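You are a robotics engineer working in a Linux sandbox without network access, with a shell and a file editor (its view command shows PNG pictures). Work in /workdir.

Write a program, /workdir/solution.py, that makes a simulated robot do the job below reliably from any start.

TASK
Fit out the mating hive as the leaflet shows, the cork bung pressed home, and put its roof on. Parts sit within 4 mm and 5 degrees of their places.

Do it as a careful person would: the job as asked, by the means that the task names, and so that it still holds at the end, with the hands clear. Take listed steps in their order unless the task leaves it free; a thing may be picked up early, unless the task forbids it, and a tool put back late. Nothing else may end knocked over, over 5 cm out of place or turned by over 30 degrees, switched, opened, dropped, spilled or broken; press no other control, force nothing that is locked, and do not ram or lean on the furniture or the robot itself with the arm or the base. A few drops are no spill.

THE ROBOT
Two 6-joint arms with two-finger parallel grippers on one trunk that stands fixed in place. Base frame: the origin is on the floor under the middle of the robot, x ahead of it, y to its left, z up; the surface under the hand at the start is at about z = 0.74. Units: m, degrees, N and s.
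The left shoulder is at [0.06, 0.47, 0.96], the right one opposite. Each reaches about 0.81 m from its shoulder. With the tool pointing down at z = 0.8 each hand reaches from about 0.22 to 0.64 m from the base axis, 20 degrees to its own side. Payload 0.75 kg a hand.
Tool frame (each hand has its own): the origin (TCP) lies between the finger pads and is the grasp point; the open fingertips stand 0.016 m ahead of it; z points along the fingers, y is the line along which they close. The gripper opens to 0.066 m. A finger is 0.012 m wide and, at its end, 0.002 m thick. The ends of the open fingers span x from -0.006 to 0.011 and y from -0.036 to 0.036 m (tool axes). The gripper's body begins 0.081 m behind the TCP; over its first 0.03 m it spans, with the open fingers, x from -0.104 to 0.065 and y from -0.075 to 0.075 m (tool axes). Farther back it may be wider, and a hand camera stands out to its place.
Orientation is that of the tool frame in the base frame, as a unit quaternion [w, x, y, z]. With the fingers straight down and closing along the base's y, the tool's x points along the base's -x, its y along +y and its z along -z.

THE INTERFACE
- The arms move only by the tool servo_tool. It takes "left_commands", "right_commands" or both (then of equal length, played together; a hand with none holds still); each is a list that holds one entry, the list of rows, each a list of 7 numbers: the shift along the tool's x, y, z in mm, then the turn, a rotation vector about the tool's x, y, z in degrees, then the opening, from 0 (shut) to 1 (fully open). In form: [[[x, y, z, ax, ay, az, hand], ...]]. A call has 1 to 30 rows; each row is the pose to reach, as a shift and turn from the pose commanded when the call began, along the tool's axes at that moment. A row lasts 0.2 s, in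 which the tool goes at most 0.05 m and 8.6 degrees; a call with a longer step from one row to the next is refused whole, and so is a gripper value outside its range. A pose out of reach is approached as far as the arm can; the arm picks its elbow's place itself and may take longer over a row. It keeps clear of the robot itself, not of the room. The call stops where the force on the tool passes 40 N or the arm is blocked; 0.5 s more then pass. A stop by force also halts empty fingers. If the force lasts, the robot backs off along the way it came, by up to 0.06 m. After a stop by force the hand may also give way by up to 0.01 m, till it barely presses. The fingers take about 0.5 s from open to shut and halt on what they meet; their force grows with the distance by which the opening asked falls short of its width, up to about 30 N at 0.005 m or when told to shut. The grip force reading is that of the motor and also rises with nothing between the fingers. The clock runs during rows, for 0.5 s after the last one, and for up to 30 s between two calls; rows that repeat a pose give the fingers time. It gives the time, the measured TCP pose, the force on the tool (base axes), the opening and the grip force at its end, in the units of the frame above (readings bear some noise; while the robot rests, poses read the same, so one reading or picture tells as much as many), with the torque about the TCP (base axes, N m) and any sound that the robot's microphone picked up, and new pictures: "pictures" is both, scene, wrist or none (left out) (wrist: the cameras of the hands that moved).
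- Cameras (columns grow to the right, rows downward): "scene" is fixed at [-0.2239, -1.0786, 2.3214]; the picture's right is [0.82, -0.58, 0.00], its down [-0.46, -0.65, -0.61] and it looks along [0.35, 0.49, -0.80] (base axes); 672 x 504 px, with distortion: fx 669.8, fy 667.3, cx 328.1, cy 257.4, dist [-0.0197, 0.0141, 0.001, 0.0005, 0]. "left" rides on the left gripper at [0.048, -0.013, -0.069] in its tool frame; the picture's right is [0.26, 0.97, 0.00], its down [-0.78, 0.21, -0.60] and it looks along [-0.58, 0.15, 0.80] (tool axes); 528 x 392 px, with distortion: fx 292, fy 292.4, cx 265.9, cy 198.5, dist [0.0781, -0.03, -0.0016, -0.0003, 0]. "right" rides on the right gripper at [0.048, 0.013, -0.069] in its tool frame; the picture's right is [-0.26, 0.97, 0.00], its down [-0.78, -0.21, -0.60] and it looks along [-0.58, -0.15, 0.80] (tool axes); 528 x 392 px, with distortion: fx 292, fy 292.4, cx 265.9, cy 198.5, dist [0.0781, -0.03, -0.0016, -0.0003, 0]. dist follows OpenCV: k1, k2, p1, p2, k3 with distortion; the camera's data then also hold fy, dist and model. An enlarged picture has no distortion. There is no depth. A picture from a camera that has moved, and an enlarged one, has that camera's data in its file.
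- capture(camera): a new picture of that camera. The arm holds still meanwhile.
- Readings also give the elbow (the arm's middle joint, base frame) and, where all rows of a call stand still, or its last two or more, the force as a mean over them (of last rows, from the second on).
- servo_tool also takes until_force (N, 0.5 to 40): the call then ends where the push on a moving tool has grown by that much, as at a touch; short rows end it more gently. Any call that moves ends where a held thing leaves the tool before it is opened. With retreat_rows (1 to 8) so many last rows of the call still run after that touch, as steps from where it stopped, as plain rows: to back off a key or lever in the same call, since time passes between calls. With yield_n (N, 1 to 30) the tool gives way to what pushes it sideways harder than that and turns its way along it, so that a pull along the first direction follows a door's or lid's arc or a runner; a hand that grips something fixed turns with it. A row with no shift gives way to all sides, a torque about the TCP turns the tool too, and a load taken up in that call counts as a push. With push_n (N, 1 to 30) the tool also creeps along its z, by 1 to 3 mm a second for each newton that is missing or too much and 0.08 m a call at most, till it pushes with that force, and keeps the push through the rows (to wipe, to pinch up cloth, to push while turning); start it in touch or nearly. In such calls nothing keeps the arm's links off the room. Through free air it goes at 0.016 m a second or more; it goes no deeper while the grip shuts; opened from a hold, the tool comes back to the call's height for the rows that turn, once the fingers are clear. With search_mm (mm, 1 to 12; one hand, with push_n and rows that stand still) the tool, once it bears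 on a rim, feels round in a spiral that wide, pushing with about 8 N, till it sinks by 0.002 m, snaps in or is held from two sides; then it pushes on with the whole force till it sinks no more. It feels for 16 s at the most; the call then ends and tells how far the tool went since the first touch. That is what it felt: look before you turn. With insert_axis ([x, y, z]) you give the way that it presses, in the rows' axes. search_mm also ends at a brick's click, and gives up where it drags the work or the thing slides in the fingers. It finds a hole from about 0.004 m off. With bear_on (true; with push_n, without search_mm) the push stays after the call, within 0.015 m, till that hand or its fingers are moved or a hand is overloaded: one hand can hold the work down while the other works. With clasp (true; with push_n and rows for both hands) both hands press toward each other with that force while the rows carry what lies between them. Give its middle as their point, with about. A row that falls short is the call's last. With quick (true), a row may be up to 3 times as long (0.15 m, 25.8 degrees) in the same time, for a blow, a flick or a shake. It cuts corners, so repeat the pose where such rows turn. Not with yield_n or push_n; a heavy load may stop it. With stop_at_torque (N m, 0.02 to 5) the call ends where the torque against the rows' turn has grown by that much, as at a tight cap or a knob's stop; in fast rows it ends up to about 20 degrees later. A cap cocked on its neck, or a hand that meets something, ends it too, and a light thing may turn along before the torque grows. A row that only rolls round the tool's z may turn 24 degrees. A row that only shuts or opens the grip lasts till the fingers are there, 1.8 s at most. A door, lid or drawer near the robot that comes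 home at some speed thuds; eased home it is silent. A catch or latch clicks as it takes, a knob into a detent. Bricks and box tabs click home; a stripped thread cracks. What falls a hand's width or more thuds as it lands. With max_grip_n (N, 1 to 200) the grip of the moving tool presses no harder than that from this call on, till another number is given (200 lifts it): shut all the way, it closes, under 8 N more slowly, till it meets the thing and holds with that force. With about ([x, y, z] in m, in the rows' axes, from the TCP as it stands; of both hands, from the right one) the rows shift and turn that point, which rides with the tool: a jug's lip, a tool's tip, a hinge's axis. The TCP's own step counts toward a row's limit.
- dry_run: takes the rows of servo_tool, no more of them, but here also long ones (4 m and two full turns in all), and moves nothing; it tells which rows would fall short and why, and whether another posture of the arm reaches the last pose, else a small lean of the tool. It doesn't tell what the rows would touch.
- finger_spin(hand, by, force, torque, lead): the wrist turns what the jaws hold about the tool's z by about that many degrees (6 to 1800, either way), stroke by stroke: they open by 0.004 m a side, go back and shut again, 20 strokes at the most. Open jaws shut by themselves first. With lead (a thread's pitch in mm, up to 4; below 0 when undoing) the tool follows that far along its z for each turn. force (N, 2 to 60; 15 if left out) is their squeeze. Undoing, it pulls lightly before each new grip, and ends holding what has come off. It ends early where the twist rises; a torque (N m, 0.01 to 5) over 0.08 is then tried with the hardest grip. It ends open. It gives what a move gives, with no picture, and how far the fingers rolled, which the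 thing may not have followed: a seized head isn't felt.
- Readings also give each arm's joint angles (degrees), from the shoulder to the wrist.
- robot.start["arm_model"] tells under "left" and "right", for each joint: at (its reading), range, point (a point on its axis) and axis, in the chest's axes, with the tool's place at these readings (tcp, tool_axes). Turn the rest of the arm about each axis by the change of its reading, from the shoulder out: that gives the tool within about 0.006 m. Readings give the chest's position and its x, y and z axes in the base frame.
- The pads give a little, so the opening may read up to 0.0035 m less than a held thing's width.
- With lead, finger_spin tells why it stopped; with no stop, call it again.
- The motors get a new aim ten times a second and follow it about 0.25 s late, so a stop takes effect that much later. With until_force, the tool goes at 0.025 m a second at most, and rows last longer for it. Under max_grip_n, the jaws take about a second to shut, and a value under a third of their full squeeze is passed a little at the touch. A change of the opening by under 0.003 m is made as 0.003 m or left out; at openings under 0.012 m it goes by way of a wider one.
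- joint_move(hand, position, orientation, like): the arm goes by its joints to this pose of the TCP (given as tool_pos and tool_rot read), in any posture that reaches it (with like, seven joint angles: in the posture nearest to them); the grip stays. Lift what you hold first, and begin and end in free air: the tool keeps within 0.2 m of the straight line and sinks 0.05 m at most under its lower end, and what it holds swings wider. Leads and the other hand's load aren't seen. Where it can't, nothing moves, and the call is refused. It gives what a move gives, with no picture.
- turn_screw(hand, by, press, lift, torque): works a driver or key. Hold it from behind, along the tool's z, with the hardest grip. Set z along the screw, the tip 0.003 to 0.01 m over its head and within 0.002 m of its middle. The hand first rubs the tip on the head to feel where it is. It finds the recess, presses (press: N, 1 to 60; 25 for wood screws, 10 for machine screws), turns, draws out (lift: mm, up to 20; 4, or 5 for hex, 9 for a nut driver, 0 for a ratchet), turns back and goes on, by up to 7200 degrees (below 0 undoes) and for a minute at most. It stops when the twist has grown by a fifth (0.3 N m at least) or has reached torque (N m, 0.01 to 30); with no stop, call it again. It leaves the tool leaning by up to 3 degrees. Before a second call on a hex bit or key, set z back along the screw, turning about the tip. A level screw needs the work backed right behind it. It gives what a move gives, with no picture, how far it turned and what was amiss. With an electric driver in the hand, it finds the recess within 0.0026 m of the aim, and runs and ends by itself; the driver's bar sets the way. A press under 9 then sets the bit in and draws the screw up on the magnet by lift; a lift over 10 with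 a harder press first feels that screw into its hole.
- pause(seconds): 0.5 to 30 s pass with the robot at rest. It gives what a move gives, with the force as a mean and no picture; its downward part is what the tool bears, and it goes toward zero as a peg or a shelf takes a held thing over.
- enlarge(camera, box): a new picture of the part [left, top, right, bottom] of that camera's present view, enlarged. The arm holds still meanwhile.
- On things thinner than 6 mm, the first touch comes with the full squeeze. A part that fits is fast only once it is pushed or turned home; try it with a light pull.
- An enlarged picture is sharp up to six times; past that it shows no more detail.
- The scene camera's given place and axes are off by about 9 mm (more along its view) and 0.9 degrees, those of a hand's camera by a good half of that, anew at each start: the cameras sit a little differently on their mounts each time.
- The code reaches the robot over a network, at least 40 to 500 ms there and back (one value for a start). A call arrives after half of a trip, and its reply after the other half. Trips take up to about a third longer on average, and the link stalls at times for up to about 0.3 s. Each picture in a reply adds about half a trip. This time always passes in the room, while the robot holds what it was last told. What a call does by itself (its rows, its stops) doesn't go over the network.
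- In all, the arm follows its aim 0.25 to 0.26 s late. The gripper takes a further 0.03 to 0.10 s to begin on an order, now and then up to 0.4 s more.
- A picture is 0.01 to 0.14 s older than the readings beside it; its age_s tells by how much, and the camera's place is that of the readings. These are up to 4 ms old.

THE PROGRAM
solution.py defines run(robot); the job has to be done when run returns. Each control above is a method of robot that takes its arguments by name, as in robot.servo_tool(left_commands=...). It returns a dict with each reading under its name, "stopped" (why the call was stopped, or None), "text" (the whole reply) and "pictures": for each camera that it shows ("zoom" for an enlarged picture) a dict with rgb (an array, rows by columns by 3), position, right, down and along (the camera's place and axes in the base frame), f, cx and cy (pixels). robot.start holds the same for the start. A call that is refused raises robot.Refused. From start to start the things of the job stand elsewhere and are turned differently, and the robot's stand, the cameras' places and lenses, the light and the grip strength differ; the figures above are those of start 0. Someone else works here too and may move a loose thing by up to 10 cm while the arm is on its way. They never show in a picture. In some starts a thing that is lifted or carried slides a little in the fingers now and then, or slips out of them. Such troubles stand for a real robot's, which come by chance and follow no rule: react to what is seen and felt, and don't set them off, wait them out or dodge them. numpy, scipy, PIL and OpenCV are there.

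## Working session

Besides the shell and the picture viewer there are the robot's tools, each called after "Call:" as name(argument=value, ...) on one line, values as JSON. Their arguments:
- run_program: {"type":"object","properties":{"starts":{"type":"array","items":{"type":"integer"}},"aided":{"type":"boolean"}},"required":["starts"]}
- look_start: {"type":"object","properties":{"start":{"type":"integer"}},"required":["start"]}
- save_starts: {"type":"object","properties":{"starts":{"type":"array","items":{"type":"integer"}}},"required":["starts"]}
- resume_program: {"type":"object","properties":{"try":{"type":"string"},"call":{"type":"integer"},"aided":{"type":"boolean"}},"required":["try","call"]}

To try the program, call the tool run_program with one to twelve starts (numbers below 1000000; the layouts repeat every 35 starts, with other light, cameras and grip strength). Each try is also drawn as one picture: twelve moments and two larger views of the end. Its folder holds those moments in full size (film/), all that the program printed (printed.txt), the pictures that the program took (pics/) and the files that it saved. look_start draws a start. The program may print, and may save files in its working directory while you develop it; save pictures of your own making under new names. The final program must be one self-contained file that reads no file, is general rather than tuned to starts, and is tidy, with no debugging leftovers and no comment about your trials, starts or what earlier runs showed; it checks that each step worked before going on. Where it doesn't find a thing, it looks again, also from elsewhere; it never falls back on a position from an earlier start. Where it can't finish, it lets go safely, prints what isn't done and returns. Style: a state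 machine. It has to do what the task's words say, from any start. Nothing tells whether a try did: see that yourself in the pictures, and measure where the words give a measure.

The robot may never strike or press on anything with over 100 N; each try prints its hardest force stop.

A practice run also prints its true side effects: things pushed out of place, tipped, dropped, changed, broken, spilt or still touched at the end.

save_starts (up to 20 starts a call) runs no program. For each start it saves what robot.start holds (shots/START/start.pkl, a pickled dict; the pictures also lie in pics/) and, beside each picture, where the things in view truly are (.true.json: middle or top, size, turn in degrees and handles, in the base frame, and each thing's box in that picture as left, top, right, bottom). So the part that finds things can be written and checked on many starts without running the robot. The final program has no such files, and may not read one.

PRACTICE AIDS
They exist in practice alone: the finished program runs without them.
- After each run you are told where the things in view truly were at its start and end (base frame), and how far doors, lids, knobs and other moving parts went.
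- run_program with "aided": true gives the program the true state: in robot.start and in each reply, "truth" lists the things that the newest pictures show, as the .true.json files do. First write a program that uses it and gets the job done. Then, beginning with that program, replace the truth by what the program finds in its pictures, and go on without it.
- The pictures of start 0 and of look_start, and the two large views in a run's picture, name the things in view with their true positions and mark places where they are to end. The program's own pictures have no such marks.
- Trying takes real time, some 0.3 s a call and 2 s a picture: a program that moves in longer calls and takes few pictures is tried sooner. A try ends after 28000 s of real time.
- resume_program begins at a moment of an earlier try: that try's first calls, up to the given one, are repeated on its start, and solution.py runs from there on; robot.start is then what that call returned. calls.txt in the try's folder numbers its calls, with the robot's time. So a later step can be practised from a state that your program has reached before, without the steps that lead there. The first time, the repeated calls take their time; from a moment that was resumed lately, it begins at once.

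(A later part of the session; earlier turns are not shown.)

```bash
cd /workdir && cat src/a_geometry.py src/b_parts.py
```

```text
"""Fit out the mating hive.

Every part is a small solid model that is found, and then followed, by matching its edges in the
pictures. One Kalman filter holds the poses of the parts together with the errors of the arms and
cameras. A state machine takes the leaflet's steps in order and looks at the result of each.
Lengths are in millimetres and angles in degrees, except in twists (exp6, log6), which use radians.
"""
from collections import namedtuple
from functools import lru_cache

import cv2
import numpy as np
from scipy.spatial import ConvexHull
from scipy.spatial.transform import Rotation

BENCH = 740.0
EYE4 = np.eye(4)
norm = np.linalg.norm


# ------------------------------------------------------------------------------------------ poses

def pose(position=(0, 0, 0), rotation=np.eye(3)):
    T = np.eye(4)
    T[:3, :3], T[:3, 3] = rotation, position
    return T


def shift(x=0.0, y=0.0, z=0.0):
    p = np.stack(np.broadcast_arrays(x, y, z), -1)
    T = np.tile(EYE4, p.shape[:-1] + (1, 1))
    T[..., :3, 3] = p
    return T


def turn(axis, angle):
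    a = np.radians(angle)
    i, j = {'x': (1, 2), 'y': (2, 0), 'z': (0, 1)}[axis]
    T = np.tile(EYE4, np.shape(a) + (1, 1))
    T[..., i, i] = T[..., j, j] = np.cos(a)
    T[..., j, i], T[..., i, j] = np.sin(a), -np.sin(a)
    return T


def inv(T):
    out = T.copy()
    out[..., :3, :3] = R = np.swapaxes(T[..., :3, :3], -1, -2)
    out[..., :3, 3:] = -R @ T[..., :3, 3:]
    return out


def apply(T, points):
    return np.asarray(points) @ np.swapaxes(T[..., :3, :3], -1, -2) + T[..., None, :3, 3]


def exp6(twist):
    return pose(twist[:3], Rotation.from_rotvec(twist[3:]).as_matrix())


def log6(T):
    return np.r_[T[:3, 3], Rotation.from_matrix(T[:3, :3]).as_rotvec()]


def adjoint(T):
    R = T[:3, :3]
    return np.block([[R, np.cross(T[:3, 3], R.T).T], [np.zeros((3, 3)), R]])


def apart(A, B):
    """Distance and angle between two poses."""
    twist = log6(inv(A) @ B)
    return norm(twist[:3]), np.degrees(norm(twist[3:]))


def between(A, B, shares):
    twist = log6(inv(A) @ B)
    return np.array([A @ exp6(twist * share) for share in shares])


def spread(length, angle):
    """Covariance of a twist from standard deviations (one for all axes, or one for each)."""
    return np.diag(np.r_[np.ones(3) * length, np.ones(3) * np.radians(angle)] ** 2)


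def grid(*axes):
    return [a.ravel() for a in np.meshgrid(*axes, indexing='ij')]


# ----------------------------------------------------------------------------------------- solids

def cuboid(x0, x1, y0, y1, z0, z1):
    return np.stack(grid((x0, x1), (y0, y1), (z0, z1)), 1).astype(float)


def circle(radius, z, x=0.0, y=0.0):
    a = np.arange(24) * np.pi / 12
    return np.c_[x + radius * np.cos(a), y + radius * np.sin(a), np.full(24, z)]


def lathe(*radii_and_heights):
    return np.vstack([circle(r, z) for r, z in radii_and_heights])


def prism(outline, axis, *levels):
    return np.vstack([np.insert(np.array(outline, float), axis, level, axis=1) for level in levels])


class Shape:
    """A union of convex solids, each given as (corners, paint), and closed marks as (points, normal).

    It keeps sample points along those edges that can show in a picture. A 'plain' solid shows none,
    a 'black' one only its outline."""

    def __init__(self, solids, marks=(), gap=2.5):
        hulls = [ConvexHull(corners) for corners, _ in solids]
        planes = [np.unique(hull.equations.round(5), axis=0) for hull in hulls]
        self.solids, self.planes = solids, np.vstack(planes)
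        self.first = np.cumsum([0] + [len(p) for p in planes[:-1]])
        self.corners = np.vstack([corners for corners, _ in solids])
        self.low, self.high = self.corners.min(0), self.corners.max(0)
        self.middle, self.radius = (self.low + self.high) / 2, norm(self.high - self.low) / 2
        edges = []
        for k, hull in enumerate(hulls):
            normal = hull.equations[:, :3]
            for f, (triangle, neighbours) in enumerate(zip(hull.simplices, hull.neighbors)):
                edges += [(*hull.points[np.delete(triangle, m)].ravel(), *normal[f], *normal[g], k)
                          for m, g in enumerate(neighbours) if g > f and normal[f] @ normal[g] < 0.9999]
        for points, normal in marks:
            edges += [(*a, *b, *normal, *normal, -1) for a, b in zip(points, np.roll(points, 1, axis=0))]
        edges = np.array(edges)
        count = np.maximum(1, np.round(norm(edges[:, 3:6] - edges[:, :3], axis=1) / gap)).astype(int)
        share = np.concatenate([(np.arange(n) + 0.5) / n for n in count])
        edges, count = np.repeat(edges, count, axis=0), np.repeat(count, count)
        run, n1, n2, solid = edges[:, 3:6] - edges[:, :3], edges[:, 6:9], edges[:, 9:12], edges[:, 12].astype(int)
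        points = edges[:, :3] + share[:, None] * run
        paint = np.array([name for _, name in solids] + ['mark'])

        def neighbour(side):
            depth = self.depths(points + 0.15 * side)
            depth[solid >= 0, solid[solid >= 0]] = 1
            return depth.min(1) < 0, paint[depth.argmin(1)] == paint[solid]

        (covered, _), (in1, like1), (in2, like2) = neighbour(n1 + n2), neighbour(n1 - n2), neighbour(n2 - n1)
        seam = ~covered & (in1 & like1 | in2 & like2)
        keep = ((solid < 0) | ~(seam | in1 & in2)) & (paint[solid] != 'plain')
        self.points, self.n1, self.n2 = points[keep], n1[keep], n2[keep]
        self.tangents = (run / norm(run, axis=1, keepdims=True))[keep]
        self.lengths = (norm(run, axis=1) / count)[keep]
        self.rounded = (((n1 * n2).sum(1) > 0.94) & (solid >= 0) | (paint[solid] == 'black'))[keep]
        cell = min(14.0, self.radius / 4)
        self.probes = points[np.unique(np.round(points / cell), axis=0, return_index=True)[1]]

    def depths(self, points):
        return np.maximum.reduceat(points @ self.planes[:, :3].T + self.planes[:, 3], self.first, axis=1)

    def distance(self, points, limit):
        """A lower bound of the points' distances from the shape; good up to the limit."""
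        out = norm(np.maximum(np.maximum(self.low - points, points - self.high), 0), axis=-1)
        near = out < limit
        close = points[near]
        if len(close):
            inner = np.concatenate([self.depths(close[i:i + 4000]).min(1) for i in range(0, len(close), 4000)])
            out[near] = np.where(out[near] > 0, np.maximum(inner, out[near]), inner)
        return out

    def hides(self, points, eyes):
        """Whether the shape stands between each point and its eye."""
        ray = eyes - points
        length = norm(ray, axis=1, keepdims=True)
        ray = ray / length
        along = np.clip(((self.middle - points) * ray).sum(1, keepdims=True), 0, length)
        out = norm(points + along * ray - self.middle, axis=1) < self.radius
        if out.any():
            slope = ray[out] @ self.planes[:, :3].T
            slope[np.abs(slope) < 1e-9] = 1e-9
            cut = -(points[out] @ self.planes[:, :3].T + self.planes[:, 3] + 0.1) / slope
            enter = np.maximum.reduceat(np.where(slope < 0, cut, 0.3), self.first, axis=1)
            leave = np.minimum.reduceat(np.where(slope > 0, cut, length[out]), self.first, axis=1)
            out[out] = (np.maximum(enter, 0.3) < leave).any(1)
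        return out

    def showing(self, eye):
        """Indices of the edge samples that show from the eye."""
        front1, front2 = (((eye - self.points) * n).sum(1) > 0 for n in (self.n1, self.n2))
        index = np.flatnonzero(np.where(self.rounded, front1 ^ front2, front1 | front2))
        return index[~self.hides(self.points[index], eye)]


def hidden(points, eyes, bodies):
    """Whether any of the bodies, given as (shape, pose), stands between each point and its eye."""
    out = np.zeros(len(points), bool)
    for shape, T in bodies:
        back = inv(T)
        out |= shape.hides(apply(back, points), apply(back, eyes))
    return out


def clearance(points, radii, bodies, limit=30.0):
    """For each set of balls (the last axis but one) its least distance from the bodies, up to the limit."""
    out = np.full(points.shape[:-2], limit)
    flat = points.reshape(-1, 3)
    low, high, reach = flat.min(0), flat.max(0), limit + np.max(radii)
    for shape, T in bodies:
        middle = apply(T, shape.middle)[0]
        if norm(middle - np.clip(middle, low, high)) < shape.radius + reach:
            out = np.minimum(out, (shape.distance(apply(inv(T), points), limit + radii) - radii).min(-1))
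    return out


# ------------------------------------------------------------------------------------------ parts

UP, FRONT = (0, 0, 1), (0, -1, 0)
PINCH = shift(2.8, 0, 12)           # where the fingertips hold a thing, in the tool's frame
DOWN = turn('y', 180)               # the tool points down and closes along y
HALF_TURN, ROUND = turn('z', [0, 180]), turn('z', np.arange(0, 360, 15))
BAR_TOP = 122.8                     # of a frame that hangs in the box or in the stand
STAND_SLOTS = (-75, -25, 25, 75)

Grip = namedtuple('Grip', 'tool width cost')
Kind = namedtuple('Kind', 'shape symmetry grips rests gates berths', defaults=(EYE4[None], (), (EYE4,), (), ()))


def grips(point, heading, width, leans, cost=0.0, upright=0):
    """Tool poses that pinch a point across the heading, leaning about the line of closing."""
    return [Grip(shift(*point) @ turn('z', heading) @ turn('y', lean) @ DOWN @ flip @ inv(PINCH), width,
                 cost + ((lean - upright) / 30) ** 2) for lean in leans for flip in HALF_TURN]


def notched_rails(notches, end, foot):
    """The two rails, in the box and in the stand, whose notches take the frames' bars."""
    cuts = [-end] + [x + side * 8.9 for x in notches for side in (-1, 1)] + [end]
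    solids = []
    for side in (-1, 1):
        solids.append((cuboid(-end, end, side * 57.5, side * 65.6, foot, 111.6), 'wood'))
        for a, b in zip(cuts[::2], cuts[1::2]):
            tooth = [(a, 111.6), (b, 111.6), (b, 122), (b - 2.6 * (b < end), 124.5), (a + 2.6 * (a > -end), 124.5), (a, 122)]
            solids.append((prism(tooth, 1, side * 57.5, side * 65.6), 'wood'))
    return solids


def box_shape():
    solids = notched_rails((-79, -45, -11, 23), 104.2, 12) + [
        (cuboid(-108, 108, -99.5, 69.5, 0, 12), 'green'), (cuboid(35, 39, -57.5, 57.5, 70, 91.3), 'wood'),
        (cuboid(39, 96, -57.5, 57.5, 70, 75.3), 'wood')]
    for s in (-1, 1):
        solids += [(cuboid(-108, 108, s * 65.6, s * 69.5, 12, 130.5), 'green'),
                   (cuboid(s * 104.2, s * 108, -65.6, 65.6, 12, 130.5), 'green'),
                   (cuboid(s * 96, s * 104.2, -57.5, 57.5, 12, 124.5), 'wood'),
                   (cuboid(-45 + s * 25.8, -45 + s * 31, -77, -69.5, 12, 70), 'rail'),
                   (cuboid(-45 + s * 20, -45 + s * 25.8, -77, -73.5, 12, 62), 'rail')]
        guide = [(23 + s * 2.4, 12), (23 + s * 7.4, 12), (23 + s * 7.4, 108), (23 + s * 2.4, 101)]
        solids += [(prism(guide, 1, side * 52.1, side * 57.5), 'wood') for side in (-1, 1)]
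    label = prism([(22.5, 46), (68.5, 46), (68.5, 92), (22.5, 92)], 1, -69.5)
    return Shape(solids, [(label, FRONT)], 4)


def stand_shape():
    solids = notched_rails(STAND_SLOTS, 100, 94.3) + [(cuboid(-100, 100, -69.3, 69.3, 0, 7.7), 'wood')]
    for s in (-1, 1):
        solids.append((cuboid(-100, 100, s * 65.6, s * 69.5, 94.3, 124.5), 'wood'))
        solids += [(cuboid(end * 85.2, end * 100, s * 58.2, s * 69.3, 7.7, 94.3), 'wood') for end in (-1, 1)]
    return Shape(solids, gap=4)


def feeder_shape():
    a = np.radians(np.arange(0, 91, 18))
    corner = np.c_[23.3 + 3.7 * np.cos(a), 52.3 + 3.7 * np.sin(a)]
    solids = [(cuboid(-24.1, 24.1, -53.1, 53.1, 0, 3), 'white'), (cuboid(-24.1, 24.1, -1.9, 1.9, 3, 44), 'white')]
    for s in (-1, 1):
        end = np.vstack([corner[1:], corner[1:] * (-1, 1)]) * (1, s)
        solids += [(cuboid(s * 24.1, s * 27, -53.4, 53.4, 2, 44), 'white'), (prism(end, 2, 2, 44), 'white')]
    return Shape(solids)


def frame_shape():
    solids = [(cuboid(-7.9, 7.9, -64.3, 64.3, -11.2, 0), 'wood'), (cuboid(-5.6, 5.6, -48.7, 48.7, -100.3, -94.9), 'wood'),
              (cuboid(-1, 1, -43.3, 43.3, -94.9, -11.2), 'wax')]
    return Shape(solids + [(cuboid(-5.6, 5.6, s * 43.3, s * 48.7, -94.9, -11.2), 'wood') for s in (-1, 1)])


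def catalogue():
    leans = (-45, -35, -24, -12, 0, 12, 24, 35, 45)
    one_way = (0, 12, 24, 35, 45, 55)
    bar = [grip for y in (0, -25, 25) for grip in grips((0, y, -5), 90, 15.8, leans, abs(y) / 40)]
    wall = [grip for s in (-1, 1) for u in (-1, 1) for grip in
            grips((66 * u, 63.5 * s, 116), 0, 12, leans) + grips((102 * s, 32 * u, 116), 90, 12, leans)]
    slots = [('stand', shift(x, 0, BAR_TOP), (111, 13)) for x in STAND_SLOTS]
    plate = [(-22, 0), (22, 0), (24.9, 3), (24.9, 84), (-24.9, 84), (-24.9, 3)]
    return {
        'box': Kind(box_shape(), grips=wall),
        'stand': Kind(stand_shape()),
        'block': Kind(Shape([(cuboid(-40, 40, -50, 50, 0, 4.5), 'wood'), (cuboid(-40, 40, 0, 50, 4.5, 35), 'wood'),
                             (cuboid(-40, 40, -42, -32.6, 4.5, 35), 'wood'), (cuboid(-40, 40, -27.4, -18, 4.5, 35), 'wood')],
                            [(circle(8.4, 35, 0, 25), UP)])),
        'feeder': Kind(feeder_shape(), HALF_TURN,
                       grips((0, 0, 35), 0, 3.8, leans) + grips((0, 0, 33), 90, 54, leans, 0.5), gates=(49.3,)),
        'float': Kind(Shape([(lathe((21, 0), (22, 1), (22, 7), (21, 8)), 'wood'), (lathe((7, 8), (7, 34), (5, 36)), 'wood')]),
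                      ROUND, grips((0, 0, 26), 0, 14, one_way), gates=(41,)),
        'excluder': Kind(Shape([(cuboid(-7.9, 7.9, -64.3, 64.3, -11.2, 0), 'red'), (cuboid(-1.5, 1.5, -56, 56, -109, -11.2), 'steel')]),
                         HALF_TURN, bar, (), (111, 94, 19), slots),
        'frame': Kind(frame_shape(), HALF_TURN, bar, (), (108, 19), slots),
        'slide': Kind(Shape([(prism(plate, 1, -2.6, 0), 'yellow'), (cuboid(-7.7, 7.7, -25, -2.6, 67, 83), 'yellow')], gap=2),
                      grips=grips((0, -15, 75), 90, 15.6, (-65, -55, -45, -35, -24, -12, -4), upright=-20)
                      + grips((0, -3, 66), 90, 49.8, (25, 35, 45, 55), 0.5, 35),
                      rests=(turn('x', 71.5), turn('x', -90)), gates=(58,),
                      berths=[('block', shift(0, -30, 4.5) @ flip @ shift(y=1.3), (30.5,)) for flip in HALF_TURN]),
        'crown board': Kind(Shape([(cuboid(-103, 103, -64.5, 64.5, 0, 6), 'wood'), (cuboid(-7.3, 7.3, -20.8, 20.8, 6, 23.5), 'red')],
                                  [(circle(11.6, 6, 67.5), UP), (circle(7.6, 6, -62), UP)]),
                            grips=grips((0, 0, 15), 90, 14.6, leans) + grips((0, 0, 15), 0, 42, leans, 0.6), gates=(6,),
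                            berths=[('stand', shift(x, 0, 124.5) @ turn('z', a), ()) for x in (-40, 0, 40) for a in (60, 90, 120)]),
        'cork': Kind(Shape([(lathe((10.5, 0), (11.5, 6)), 'plain'), (lathe((15, 6), (15, 20), (13, 22)), 'cork')], gap=2),
                     ROUND, grips((0, 0, 14.5), 0, 30, one_way), gates=(6,)),
        'cage': Kind(Shape([(lathe((6.8, 0), (6.8, 50)), 'tube'), (lathe((10.9, 50), (10.9, 65), (8.9, 67)), 'cap')], gap=2),
                     ROUND, grips((0, 0, 58.5), 0, 21.8, one_way), rests=(EYE4, turn('x', 85.3)), gates=(50,),
                     berths=[('block', shift(0, 25, 4.5), (30.5,))]),
        'roof': Kind(Shape([(cuboid(-120.5, 120.5, -81.8, 81.8, 37, 41.5), 'zinc'), (cuboid(-118, 118, -78, 78, 0, 37), 'green'),
                            (cuboid(-28.8, 28.8, -6.9, 6.9, 41.5, 62), 'red')], gap=4), HALF_TURN,
                     grips((0, 0, 52), 0, 13.8, leans) + grips((0, 0, 52), 90, 57.6, leans, 1.0), gates=(16,)),
    }


# The leaflet's steps: each part with its place in the box (feeder at +x, entrance at -y).
STEPS = [('feeder', shift(67.5, 0, 75.3)), ('float', shift(67.5, -27.6, 78.3)), ('float', shift(67.5, 27.6, 78.3)),
         ('excluder', shift(23, 0, BAR_TOP)), ('frame', shift(-11, 0, BAR_TOP)), ('frame', shift(-45, 0, BAR_TOP)),
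         ('frame', shift(-79, 0, BAR_TOP)), ('slide', shift(-45, -70.2, 12)), ('crown board', shift(0, 0, 124.5)),
         ('cork', shift(67.5, 0, 124.5)), ('cage', shift(-62, 0, 80.5)), ('roof', shift(0, 0, 115))]
```

```bash
cd /workdir && cat src/c_vision.py src/d_belief.py
```

```text
# ----------------------------------------------------------------------------------------- vision

Match = namedtuple('Match', 'pose score length information pull')
Outline = namedtuple('Outline', 'pixels normals lengths scale jacobian')


class View:
    """One picture, free of distortion. Poses given to it are in its camera's frame."""

    def __init__(self, rgb, focal, centre):
        self.rgb, self.focal, self.centre = rgb, focal, np.array(centre)
        self.size = np.array(rgb.shape[1::-1])
        log = np.log(cv2.GaussianBlur(rgb.astype(np.float32), (0, 0), 0.8) + 25)
        self.tones = np.dstack([log.mean(2), 1.2 * (log[..., 0] - log[..., 1]), 0.8 * (log[..., 1] - log[..., 2])])
        soft = cv2.GaussianBlur(self.tones, (0, 0), 0.8)
        self.slopes = cv2.Sobel(soft, -1, 1, 0) / 8, cv2.Sobel(soft, -1, 0, 1) / 8
        self.faint = 0.004 + 1.5 * float(np.median(norm(np.dstack(self.slopes), axis=2)))
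        self._half = self._bins = None

    @classmethod
    def of(cls, picture):
        rgb, f, cx, cy = picture['rgb'], picture['f'], picture['cx'], picture['cy']
        if 'dist' in picture:
            lens, ideal = (np.array([[f, 0, cx], [0, fy, cy], [0, 0, 1]]) for fy in (picture['fy'], f))
            maps = cv2.initUndistortRectifyMap(lens, np.array(picture['dist'], float), None, ideal, rgb.shape[1::-1], cv2.CV_32FC1)
            rgb = cv2.remap(rgb, *maps, cv2.INTER_CUBIC, borderMode=cv2.BORDER_REPLICATE)
        return cls(rgb, f, (cx, cy))

    def half(self):
        if self._half is None:
            w, h = self.size // 2
            small = cv2.resize(self.rgb[:2 * h, :2 * w].astype(np.float32), (w, h), interpolation=cv2.INTER_AREA)
            self._half = View(small, self.focal / 2, (self.centre - 0.5) / 2)
        return self._half

    def pixels(self, points):
        return self.centre + self.focal * points[..., :2] / np.maximum(points[..., 2:], 1)

    def shows(self, points, border=3):
        uv = self.pixels(points)
        return (points[..., 2] > 20) & (uv > border).all(-1) & (uv < self.size - 1 - border).all(-1)

    @staticmethod
    def read(image, uv):
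        uv = uv.astype(np.float32)
        return cv2.remap(image, uv[..., 0], uv[..., 1], cv2.INTER_LINEAR, borderMode=cv2.BORDER_REPLICATE)

    def edginess(self, across, along):
        """Near 1 on a clear edge of the wanted direction, about 0 on texture, below 0 on one that crosses it."""
        across, along = norm(across, axis=-1), norm(along, axis=-1)
        return (across - along) / (np.hypot(across, along) + self.faint)

    def bins(self):
        if self._bins is None:
            gx, gy = self.slopes
            turns = [(float(np.cos(a)), float(np.sin(a))) for a in np.arange(8) * np.pi / 8]
            self._bins = [cv2.GaussianBlur(self.edginess(c * gx + s * gy, c * gy - s * gx), (0, 0), 0.6) for c, s in turns]
        return self._bins

    def samples(self, shape, M, bodies):
        index = shape.showing(inv(M)[:3, 3])
        points = apply(M, shape.points[index])
        inside = self.shows(points)
        return index[inside][~hidden(points[inside], np.zeros(3), bodies)]

    def outline(self, shape, M, index):
        """The samples in the picture, and how far each moves across its edge for a twist of the shape."""
        points, run = apply(M, shape.points[index]), shape.tangents[index] @ M[:3, :3].T
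        depth = np.maximum(points[:, 2:], 1)
        flat = run[:, :2] - points[:, :2] * run[:, 2:] / depth
        stretch, scale = norm(flat, axis=1) + 1e-9, self.focal / depth[:, 0]
        normals = np.c_[-flat[:, 1], flat[:, 0]] / stretch[:, None]
        push = np.c_[normals, -(normals * points[:, :2] / depth).sum(1)] @ M[:3, :3] * scale[:, None]
        return Outline(self.pixels(points), normals, stretch * scale * shape.lengths[index], scale,
                       np.c_[push, np.cross(shape.points[index], push)])

    def nearest_edges(self, line, width):
        """For each sample, the offset along its normal of the likeliest edge, and how clear that is."""
        steps = np.arange(-int(2 * width) - 3, int(2 * width) + 4)
        across = line.pixels[:, None] + steps[:, None] * line.normals[:, None]
        along = (line.normals[:, ::-1] * (1, -1))[:, None]
        profile = sum(self.read(self.tones, across + k * along) for k in (-1.5, 0, 1.5)) / 3
        slope = norm(profile[:, 2:] - profile[:, :-2], axis=2) / 2
        mid = slope[:, 1:-1]
        clear = ((mid >= slope[:, 2:]) & (mid > slope[:, :-2])) * mid / (mid + 2 * self.faint)
        best, row = (clear * np.exp(-0.5 * (steps[2:-2] / width) ** 2)).argmax(1), np.arange(len(mid))
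        a, b, c = (slope[row, best + k] for k in range(3))
        return steps[best + 2] + np.clip(0.5 * (a - c) / (a - 2 * b + c - 1e-9), -0.5, 0.5), clear[row, best]

    def score(self, line):
        slack = np.maximum(0.5, 0.25 * line.scale)[:, None, None] * np.array([-1, 0, 1])[:, None]
        gx, gy = (self.read(g, line.pixels[:, None] + slack * line.normals[:, None]) for g in self.slopes)
        c, s = line.normals.T[..., None, None]
        return float(np.average(self.edginess(c * gx + s * gy, c * gy - s * gx).max(1), weights=line.lengths))

    def refine(self, shape, M, expected, covariance, bodies, widths):
        """Pull the shape onto the picture's edges, held back by what is known of its pose."""
        prior = np.linalg.inv(covariance)
        for k, width in enumerate(widths):
            if k % 3 == 0:
                index = self.samples(shape, M, bodies)
                if len(index) < 10:
                    return None
            line = self.outline(shape, M, index)
            width = max(width, 0.45 * np.median(line.scale))
            offset, clear = self.nearest_edges(line, width)
            trust = clear * line.lengths / np.maximum(12, 10 * line.scale) / (0.1 + (0.15 * line.scale) ** 2)
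            J, drift, step = line.jacobian, log6(inv(expected) @ M), np.zeros(6)
            for _ in range(4):
                weight = trust / (1 + (2 * (offset - J @ step) / width) ** 2) ** 2
                information, pull = J.T @ (J * weight[:, None]), J.T @ (weight * offset)
                step = np.linalg.solve(information + prior, pull - prior @ drift)
            M = M @ exp6(step)
        line = self.outline(shape, M, index)
        return Match(M, self.score(line), float((line.lengths / line.scale).sum()), information, pull + information @ drift)

    def sweep(self, line, reach):
        """The outline's mean edginess for every shift of up to reach pixels."""
        size = 2 * reach + 1
        every = slice(None, None, 1 + len(line.pixels) // 240)
        direction = np.round(np.arctan2(line.normals[every, 1], line.normals[every, 0]) * 8 / np.pi).astype(int) % 8
        corner = np.round(line.pixels[every]).astype(int)
        padded = [cv2.copyMakeBorder(b, reach, reach, reach, reach, cv2.BORDER_CONSTANT) for b in self.bins()]
        total = np.zeros((size, size), np.float32)
        for k, (u, v), length in zip(direction, corner, line.lengths[every].tolist()):
            total += length * padded[k][v:v + size, u:u + size]
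        return total / line.lengths[every].sum()

    def match(self, shape, M, covariance, bodies):
        """The best match of a shape that is expected at M with this covariance, or None.

        Shifts across the picture are swept; the two widest of the other directions are sampled."""
        index = self.samples(shape, M, bodies)
        if len(index) < 10:
            return None
        middle = shape.points[index].mean(0)
        x, y, z = apply(M, middle)[0]
        lens = self.focal / z * np.array([[1, 0, -x / z], [0, 1, -y / z]]) @ M[:3, :3]
        lens = np.c_[lens, np.cross(middle, lens)]
        blur = lens @ covariance @ lens.T + np.eye(2)
        root = square_root(covariance - covariance @ lens.T @ np.linalg.solve(blur, lens @ covariance))
        _, sizes, modes = np.linalg.svd(self.outline(shape, M, index).jacobian @ root / np.sqrt(len(index)), False)
        reach, view, coarse = 3 * np.sqrt(np.linalg.eigvalsh(blur)[1]), self, 1
        while max(reach, 5 * sizes[0]) > 25 * coarse and shape.radius * view.focal > 60 * z:
            view, coarse = view.half(), 2 * coarse
        n = int(min(reach / coarse, 120)) + 1
        moves = coarse * np.stack(grid(*[np.arange(-n, n + 1)] * 2)[::-1], 1)
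        costs, starts = moves @ np.linalg.inv(blur), []
        counts = np.minimum(sizes[:2] / coarse * 1.2, (7, 3)).astype(int)
        for draw in np.stack(grid(*[np.arange(-c, c + 1) * 2.6 / (c + 0.5) for c in counts]), 1):
            trial = M @ exp6(root @ modes[:2].T @ draw)
            inside = index[view.shows(apply(trial, shape.points[index]), 0)]
            if 2 * len(inside) > len(index):
                merit = view.sweep(view.outline(shape, trial, inside), n)
                merit = merit - 0.005 * ((costs * moves).sum(1).reshape(merit.shape) + draw @ draw)
                starts += [(merit.flat[k], trial @ exp6(covariance @ lens.T @ costs[k])) for k in peaks(merit, 2)]
        starts.sort(key=lambda start: -start[0])
        widths = np.geomspace(np.clip(min(sizes[0], max(sizes[2], coarse)) + 1.5 * coarse, 2.5, 9), 1.5, 6)
        found = [self.refine(shape, start, M, covariance, bodies, widths) for _, start in starts[:4]]
        return max(filter(None, found), key=lambda m: m.score - 0.004 * surprise(M, m.pose, covariance), default=None)


def square_root(covariance):
    values, vectors = np.linalg.eigh(covariance)
    return vectors * np.sqrt(np.maximum(values, 0))


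def peaks(image, count):
    """Flat indices of the highest local maxima."""
    image = image.astype(np.float32)
    tops = np.flatnonzero(image >= cv2.dilate(image, np.ones((5, 5), np.uint8)))
    return tops[np.argsort(-image.ravel()[tops])[:count]]


def surprise(expected, found, covariance):
    twist = log6(inv(expected) @ found)
    return twist @ np.linalg.solve(covariance, twist)


# ----------------------------------------------------------------------------------------- belief

class Belief:
    """A Kalman filter over small corrections to a tree of poses."""
    SIZE = 200

    def __init__(self):
        self.covariance, self.nodes = np.zeros((self.SIZE, self.SIZE)), []

    def enrol(self, node, covariance):
        start = self.nodes[-1].slot.stop if self.nodes else 0
        node.belief, node.slot = self, slice(start, start + len(covariance))
        self.covariance[node.slot, node.slot] = covariance
        self.nodes.append(node)

    def correct(self, node, camera, match, noise):
        """Take in a match of the node as the camera sees it, which bears this further noise."""
        (expected, J), P, total = node.seen_from(camera), self.covariance, np.zeros(self.SIZE)
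        gain = P @ J.T @ np.linalg.inv(np.eye(6) + match.information @ (J @ P @ J.T + noise))
        for _ in range(3):
            bend = log6(inv(expected @ exp6(J @ total)) @ inv(camera.pose) @ node.pose)
            step = gain @ (match.pull - match.information @ bend) - total
            total += step
            for each in self.nodes:
                each.nudge(step[each.slot])
        P -= gain @ match.information @ J @ P
        P[:] = (P + P.T) / 2


class Node:
    """A pose relative to a parent node, or to the base frame."""

    def __init__(self, belief, parent, local, covariance):
        self.parent, self.local = parent, local
        belief.enrol(self, covariance)

    @property
    def pose(self):
        return self.parent.pose @ self.local if self.parent else self.local

    def sensitivity(self):
        return np.eye(6)

    def nudge(self, step):
        self.local = self.local @ exp6(step)

    def jacobian(self):
        J = adjoint(inv(self.local)) @ self.parent.jacobian() if self.parent else np.zeros((6, Belief.SIZE))
        J[:, self.slot] += self.sensitivity()
        return J

    def seen_from(self, other):
        """This pose in the other node's frame, with its Jacobian."""
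        if other is None:
            return self.pose, self.jacobian()
        M = inv(other.pose) @ self.pose
        return M, self.jacobian() - adjoint(inv(M)) @ other.jacobian()

    def doubt(self, other):
        J = self.seen_from(other)[1]
        return J @ self.belief.covariance @ J.T

    def loosen(self, covariance, keep=1.0):
        P = self.belief.covariance
        P[self.slot] *= keep
        P[:, self.slot] *= keep
        P[self.slot, self.slot] += covariance


def spread_in(frame, length, angle):
    """Like spread, with the deviations along and about the axes of a frame other than the twist's own."""
    return adjoint(frame) @ spread(length, angle) @ adjoint(frame).T


class Site(namedtuple('Site', 'base local gates')):
    """A place for a thing, in another thing or else in the base frame.

    The gates are the heights over it at which the thing, on its way down, enters something narrow."""

    @property
    def pose(self):
        return self.base.pose @ self.local if self.base else self.local

    @property
    def rise(self):
        return max(self.gates, default=20) + 12


class Thing(Node):
    def __init__(self, belief, name, kind):
        super().__init__(belief, None, EYE4, np.zeros((6, 6)))
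        self.name, self.kind, self.shape = name, kind, kind.shape
        self.site = self.holder = None

    @property
    def known(self):
        return bool(self.site or self.holder)

    @property
    def whereabouts(self):
        return self.site._replace(local=self.local) if self.site else Site(None, self.pose, ())

    def play(self, size):
        """Covariance of a slip in the fingers, or of a push where the thing rests, of about this size."""
        if self.holder:
            return spread_in(inv(self.local) @ PINCH, size * np.array([1, 0.25, 1]), size * np.array([0.7, 1.5, 0.7]))
        tilt = 0.6 if self.site.base or self.pose[2, 2] < 0.99 else 0.05
        return spread_in(pose(rotation=self.pose[:3, :3].T), size * np.array([1, 1, tilt]), size * np.array([tilt, tilt, 1]))

    def rest(self, site, size):
        self.site, self.holder = site, None
        self.parent, self.local = site.base, site.local
        self.loosen(self.play(size), keep=0)

    def hold(self, arm, grip):
        self.site, self.holder = None, arm
        self.parent, self.local = arm.tool, inv(grip.tool)
        self.loosen(self.play(1.5), keep=0)
```

```bash
cd /workdir && cat src/e_arm.py
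```

```text
# ------------------------------------------------------------------------------------------- arms

UPPER, BEND, FORE, HAND = 305.8, 11.22, 300.0, 200.0
OPEN, HOVER = 66.0, 45.0
LOWEST, HIGHEST = np.array([-100, -60, 31, -125, 18, -168]), np.array([100, 66, 150, 125, 120, 168])


def joint_frames(q):
    """The frames of the six joints, after each has turned, and the tool's, from the shoulder."""
    frames = [turn('z', q[..., 0])]
    for link, axis, angle in ((0, 'y', q[..., 1] + BEND), (UPPER, 'y', q[..., 2] - BEND), (FORE, 'z', q[..., 3]),
                              (0, 'y', q[..., 4]), (0, 'z', q[..., 5])):
        frames.append(frames[-1] @ shift(z=link) @ turn(axis, angle))
    return frames + [frames[-1] @ shift(z=HAND)]


def joint_angles(T):
    """Joint angles, elbow up, for a tool pose from the shoulder; the arm is straight where it falls short."""
    wrist = T[..., :3, 3] - HAND * T[..., :3, 2]
    far = norm(wrist, axis=-1)
    bend = np.arccos(np.clip((far ** 2 - UPPER ** 2 - FORE ** 2) / (2 * UPPER * FORE), -1, 1))
    lift = np.arccos(wrist[..., 2] / far) - np.arctan2(FORE * np.sin(bend), UPPER + FORE * np.cos(bend))
    swing, lift, bend = np.degrees([np.arctan2(wrist[..., 1], wrist[..., 0]), lift, bend])
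    M = inv(turn('z', swing) @ turn('y', lift + bend)) @ T
    hand = np.degrees([np.arctan2(M[..., 1, 2], M[..., 0, 2]), np.arccos(np.clip(M[..., 2, 2], -1, 1)),
                       np.arctan2(M[..., 2, 1], -M[..., 2, 0])])
    return np.stack([swing, lift - BEND, bend + BEND, *hand], -1)


def weight_on_joints(frames):
    """Roughly the share of its greatest gravity torque that each joint bears."""
    elbow, wrist, hand = frames[2][..., :3, 3], frames[3][..., :3, 3], (frames[6] @ shift(-15, 0, -90))[..., :3, 3]
    centres = [hand * 0, (elbow + wrist + hand) / 3, (wrist + hand) / 2, hand, hand, hand]
    arms = [np.cross(centre - frame[..., :3, 3], (0, 0, -1)) for centre, frame in zip(centres, frames)]
    return np.stack([(arm * frame[..., :3, axis]).sum(-1) / most for arm, frame, axis, most in
                     zip(arms, frames, (2, 1, 1, 2, 1, 2), (1, 500, 350, 110, 110, 110))], -1)


def strain(q):
    """A cost that grows near the ends of the joints' ranges, and is infinite beyond them."""
    room = np.minimum(q - LOWEST, HIGHEST - q)
    cost = (np.maximum(0, 1 - room / (20, 10, 14, 40, 15, 15)) ** 2).sum(-1) * 2
    return np.where((room > 0).all(-1), cost, np.inf)


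def finger_section(z):
    """Extent along x, and along y beyond the pinched face, of a finger at this z of the tool."""
    levels = (-82, -53, -44, -36, 16)
    return [np.interp(z, levels, v) for v in ((-23, -25, -23.5, -21.1, -2.4), (22, 29, 26, 18.1, 8),
                                              (9, 6.6, 5.7, 4.9, -0.5), (28, 26, 25, 24, 0.5))]


def finger_solids(side, half_opening, fat=0.0):
    def section(z):
        x0, x1, y0, y1 = finger_section(z)
        return cuboid(x0 - fat, x1 + fat, side * (half_opening + y0 - fat), side * (half_opening + y1 + fat), z, z + fat)
    return [(np.vstack([section(16), section(-36)]), 'black'),
            (np.vstack([section(z) for z in (-36, -44, -53, -82)]), 'plain')]


@lru_cache(maxsize=None)
def finger_balls(opening):
    """Points all over both fingers."""
    points = []
    for z in (16, 13, 10, 7, 3, -1, -6, -11, -17, -23, -29, -36, -44, -53, -65):
        x0, x1, y0, y1 = finger_section(z)
        points += [(x, side * (opening / 2 + y), z) for x in np.linspace(x0, x1, 3 if z > -15 else 4) for y in (y0, y1) for side in (-1, 1)]
    return np.array(points)


class Joints(Node):
    """The pose that the motors' readings give, corrected for each joint's offset and its give under weight."""

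    def __init__(self, belief, parent, readings):
        self.parent, self.readings, self.errors = parent, readings, np.zeros(12)
        belief.enrol(self, np.diag(np.r_[1.5, 1.5, 1.5, 1.5, 1.5, 1.5, 0, 0.8, 0.8, 0.8, 0.8, 0.4] ** 2))
        self.nudge(0)

    def error(self, q):
        return self.errors[:6] + self.errors[6:] * weight_on_joints(joint_frames(q))

    def nudge(self, step):
        self.errors += step
        self.local = joint_frames(self.readings + self.error(self.readings))[-1]

    def sensitivity(self):
        frames = joint_frames(self.readings + self.error(self.readings))
        J = np.radians([adjoint(inv(frames[-1]) @ frame)[:, 3 + axis] for frame, axis in zip(frames, (2, 1, 1, 2, 1, 2))]).T
        return np.c_[J, J * weight_on_joints(frames)]


class Stopped(Exception):
    """The robot cut a move short."""


class Arm:
    """One arm. It aims past each joint's friction, and learns how far from every free move."""
    SWAY = spread(0.5, 0.15)

    def __init__(self, robot, belief, side):
        self.robot, self.side, self.sign = robot, side, 1 if side == 'left' else -1
        model = robot.start['arm_model'][side]
        self.shoulder = shift(*1000 * (np.array(robot.start['chest position']) + model['point'][1]))
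        tool = self.tool_reading(robot.start)
        self.base = Node(belief, None, self.shoulder, spread(5, 0.5))
        self.joints = Joints(belief, self.base, joint_angles(inv(self.shoulder) @ tool))
        self.flange = Node(belief, self.joints, EYE4, spread(0.8, 0.3))
        self.tool = Node(belief, self.flange, EYE4, self.SWAY)
        self.mount = inv(tool) @ camera_reading(robot.start['pictures'][side])
        self.camera = Node(belief, self.tool, self.mount, spread((3, 3, 7), 0.4))
        self.opening, self.jaws = 1000 * robot.start[side + '_opening'], OPEN
        self.other = self.held = self.grip = None
        self.wider, self.play_doubt = np.zeros(6), np.tile(np.diag([0.5, 0.02]), (6, 1, 1))
        self.aim = self.q + self.play(self.q)[0]
        self.fingers = [Shape(finger_solids(side, 0, 0.7), gap=50) for side in (-1, 1)]
        y = -13 * self.sign
        self.palm = Shape([(cuboid(*size), 'hand') for size in (
            (-20, 20, -73, 73, -101, -72), (-30, 30, -30, 30, -215, -100), (-106, -20, -24, 24, -133, -90),
            (20, 66, y - 9, y + 9, -88, -66))], gap=50)
        self.link = Shape([(cuboid(-28, 28, -35, 35, -30, FORE), 'link')], gap=100)
        self.palm_balls = np.array([(0, v, -87, 24) for v in range(-56, 57, 28)] + [(0, 0, z, 38) for z in range(-125, -210, -25)]
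                                   + [(-82, v, -111, 32) for v in (-8, 8)] + [(-45, 0, -115, 22), (55, y, -77, 16), (32, y, -80, 12)], float)

    # -- where the arm is, and where it would be

    @property
    def q(self):
        return self.joints.readings

    def tool_reading(self, reply):
        w, x, y, z = reply[self.side + '_tool_rot']
        return pose(1000 * np.array(reply[self.side + '_tool_pos']), Rotation.from_quat([x, y, z, w]).as_matrix())

    def read(self, tool):
        q = joint_angles(inv(self.shoulder) @ tool)
        keep = np.exp(-norm(q - self.q) / 40)
        self.tool.local = exp6(keep * log6(self.tool.local))
        self.tool.loosen((1 - keep ** 2) * self.SWAY, keep)
        self.joints.readings = q
        self.joints.nudge(0)

    def frames(self, q):
        """Upper arm, forearm and tool as they truly stand at these readings."""
        frames = joint_frames(q + self.joints.error(q))
        return self.base.local @ frames[1], self.base.local @ frames[2], self.base.local @ frames[6] @ self.flange.local @ self.tool.local

    def solve(self, T):
        """The readings at which the tool truly is at T."""
        q = joint_angles(inv(self.base.local) @ T @ inv(self.flange.local @ self.tool.local))
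        return q - self.joints.error(q - self.joints.errors[:6])

    def hand_bodies(self, tool, opening):
        return [(shape, tool @ shift(y=side * opening / 2)) for shape, side in zip(self.fingers, (-1, 1))] + [(self.palm, tool)]

    def bodies(self, q=None, fingers_only=False):
        upper, fore, tool = self.frames(self.q if q is None else q)
        hand = self.hand_bodies(tool, self.opening)
        return hand[:2] if fingers_only else hand + [(self.link, upper), (self.link, fore)]

    def hand_balls(self, opening):
        """Centres and radii of balls that cover the hand, in the tool's frame."""
        tips = finger_balls(round(opening))
        return np.vstack([tips, self.palm_balls[:, :3]]), np.r_[np.zeros(len(tips)), self.palm_balls[:, 3] + 3]

    def balls(self, q, opening):
        (upper, fore, tool), (hand, radii) = self.frames(q), self.hand_balls(opening)
        along = shift(z=np.arange(0, FORE, 50))[:, :3, 3]
        centres = np.concatenate([apply(tool, hand), apply(fore, along), apply(upper, along[2:])], -2)
        return centres, np.r_[radii, np.full(2 * len(along) - 2, 47)]

    # -- moving

    def play(self, q):
        """Middle and half width of the band of (aim - reading) within which each joint sticks."""
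        lean = np.sin(np.radians(q[1] + BEND)) - 0.5
        return (np.array([0, -1.38 - 1.2 * lean, -0.46, 0, 0.1, 0]),
                np.array([0.19, 1.19 + 0.62 * lean, 0.47, 0.14, 0.24, 0.13]) + self.wider)

    def learn(self, miss, way, travel):
        """Correct the notions of the aim and of the play from how far the driven joints missed."""
        for j in range(6):
            P, h = self.play_doubt[j], np.array([1.0, -way[j]])
            P += np.diag([0.002 + (0.004 * travel) ** 2, 0.0002])
            if way[j]:
                gain = P @ h / (h @ P @ h + 0.015 + min(0.06, (0.01 * travel) ** 2))
                self.aim[j] += gain[0] * miss[j]
                self.wider[j] = np.clip(self.wider[j] + gain[1] * miss[j], -0.12, 0.4)
                P -= np.outer(gain, h @ P)

    def distrust_aim(self):
        self.play_doubt[:, 0, 0] += 0.5

    def send(self, aims, jaws, **options):
        """Play the aims as rows, in as few calls as they fit."""
        poses = joint_frames(np.vstack([self.aim, aims]))[-1]
        first = 0
        while first < len(aims):
            twists = np.array([log6(inv(poses[first]) @ T) for T in poses[first + 1:first + 31]])
            count = int(np.cumprod(norm(twists[:, 3:], axis=1) < 2.9).sum())
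            rows = np.c_[twists[:count, :3], np.degrees(twists[:count, 3:]), np.clip(jaws[first:first + count] / OPEN, 0, 1)]
            reply = self.robot.servo_tool(**{self.side + '_commands': [rows.tolist()]}, **options)
            first += count
            self.aim, self.jaws = np.array(aims[first - 1]), jaws[first - 1]
            for arm in (self, self.other):
                arm.read(arm.tool_reading(reply))
                arm.opening = 1000 * reply[arm.side + '_opening']
            if reply['stopped']:
                self.aim = self.q + self.play(self.q)[0]
                self.distrust_aim()
                raise Stopped(reply['stopped'])

    def drive(self, path, jaws=None, free=True, hold=1):
        """Lead the readings through the path, one row for each of its points."""
        start = q = self.q
        aim, aims, way = self.aim, [], np.zeros(6)
        for goal in path:
            middle, half = self.play(goal)
            step = np.sign(goal - q) * (np.abs(goal - q) > 0.06)
            if not aims:
                aim = q + middle + np.where(step != 0, step * half, np.clip(aim - q - middle, -half, half))
                aims.append(aim)
            aim = np.where(step != 0, goal + middle + step * half, aim)
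            q, way = np.where(step != 0, goal, q), np.where(step != 0, step, way)
            aims.append(aim)
        aims = subdivided(np.vstack([self.aim, aims, [aim] * hold]), 46, 8)
        self.send(aims, np.full(len(aims), self.jaws if jaws is None else jaws))
        if free:
            self.learn(self.q - q, way, norm(q - start))

    def swing(self, waypoints, jaws=None):
        """Go through joint-space waypoints, starting and ending gently."""
        fine = subdivided(np.vstack([self.q, waypoints]), 4, 1)
        fine = np.vstack([self.q, fine])
        effort = np.r_[0, np.cumsum(row_shares(fine, *((26, 6) if self.held else (36, 7.2))))]
        count = int(effort[-1] + 2.5)
        speed = np.minimum(1, np.minimum(np.arange(count) + 0.8, np.arange(count)[::-1] + 0.4) / 2)
        marks = effort[-1] * np.cumsum(speed) / speed.sum()
        self.drive(np.stack([np.interp(marks, effort, angle) for angle in fine.T], 1), jaws)

    def glide(self, T, step=12.0, **options):
        """Take the tool along a straight line to T, at about step a row."""
        length, angle = apart(self.tool.pose, T)
        count = int(max(length / step, angle / 4) + 1.5)
        shares = np.linspace(0, 1, count + 1)[1:]
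        path = self.solve(between(self.tool.pose, T, shares + 0.15 * np.sin(np.pi * shares) * shares))
        if (path[:, 2] < BEND + 8).any():
            raise Stopped('out of reach')
        self.drive(path, **options)

    def miss(self, T):
        """How far the held thing, or else the fingertips, are at worst from where the pose T would have them."""
        points = apply(self.held.local, self.held.shape.corners) if self.held else cuboid(-15, 15, -15, 15, -15, 15)
        return norm((apply(self.tool.pose, points) - apply(T, points)) * (1, 1, 0.5), axis=1).max()

    def settle(self, T, tolerance=0.7, tries=6):
        """Nudge the tool until it is at T; the tolerance grows with each try."""
        for k in range(tries):
            if self.miss(T) < tolerance + 0.08 * k:
                return
            self.glide(T)

    def has(self, grip):
        """Whether the shut jaws stand as far apart as they would on this grip."""
        return max(grip.width - 5.5, 0.3) < self.opening < grip.width + 3

    def set_jaws(self, opening, rows=2):
        self.send(np.tile(self.aim, (rows, 1)), np.full(rows, float(opening)))


def row_shares(path, length, angle):
    """How many rows of this length or angle each step of a joint-space path needs."""
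    tools = joint_frames(path)[-1]
    steps = inv(tools[:-1]) @ tools[1:]
    turned = np.degrees(np.arccos(np.clip((np.trace(steps, axis1=1, axis2=2) - 2) / 2, -1, 1)))
    return np.max([norm(steps[:, :3, 3], axis=1) / length, turned / angle, np.abs(np.diff(path, axis=0)).max(1) / (1.3 * angle)], 0)


def subdivided(path, length, angle):
    """The path, less its first point, with steps no larger than this length and angle at the tool."""
    return np.vstack([np.linspace(a, b, int(n) + 2)[1:] for a, b, n in zip(path, path[1:], row_shares(path, length, angle))])


def camera_reading(picture):
    axes = np.c_[picture['right'], picture['down'], picture['along']]
    return pose(1000 * np.array(picture['position']), Rotation.from_matrix(axes).as_matrix())
```

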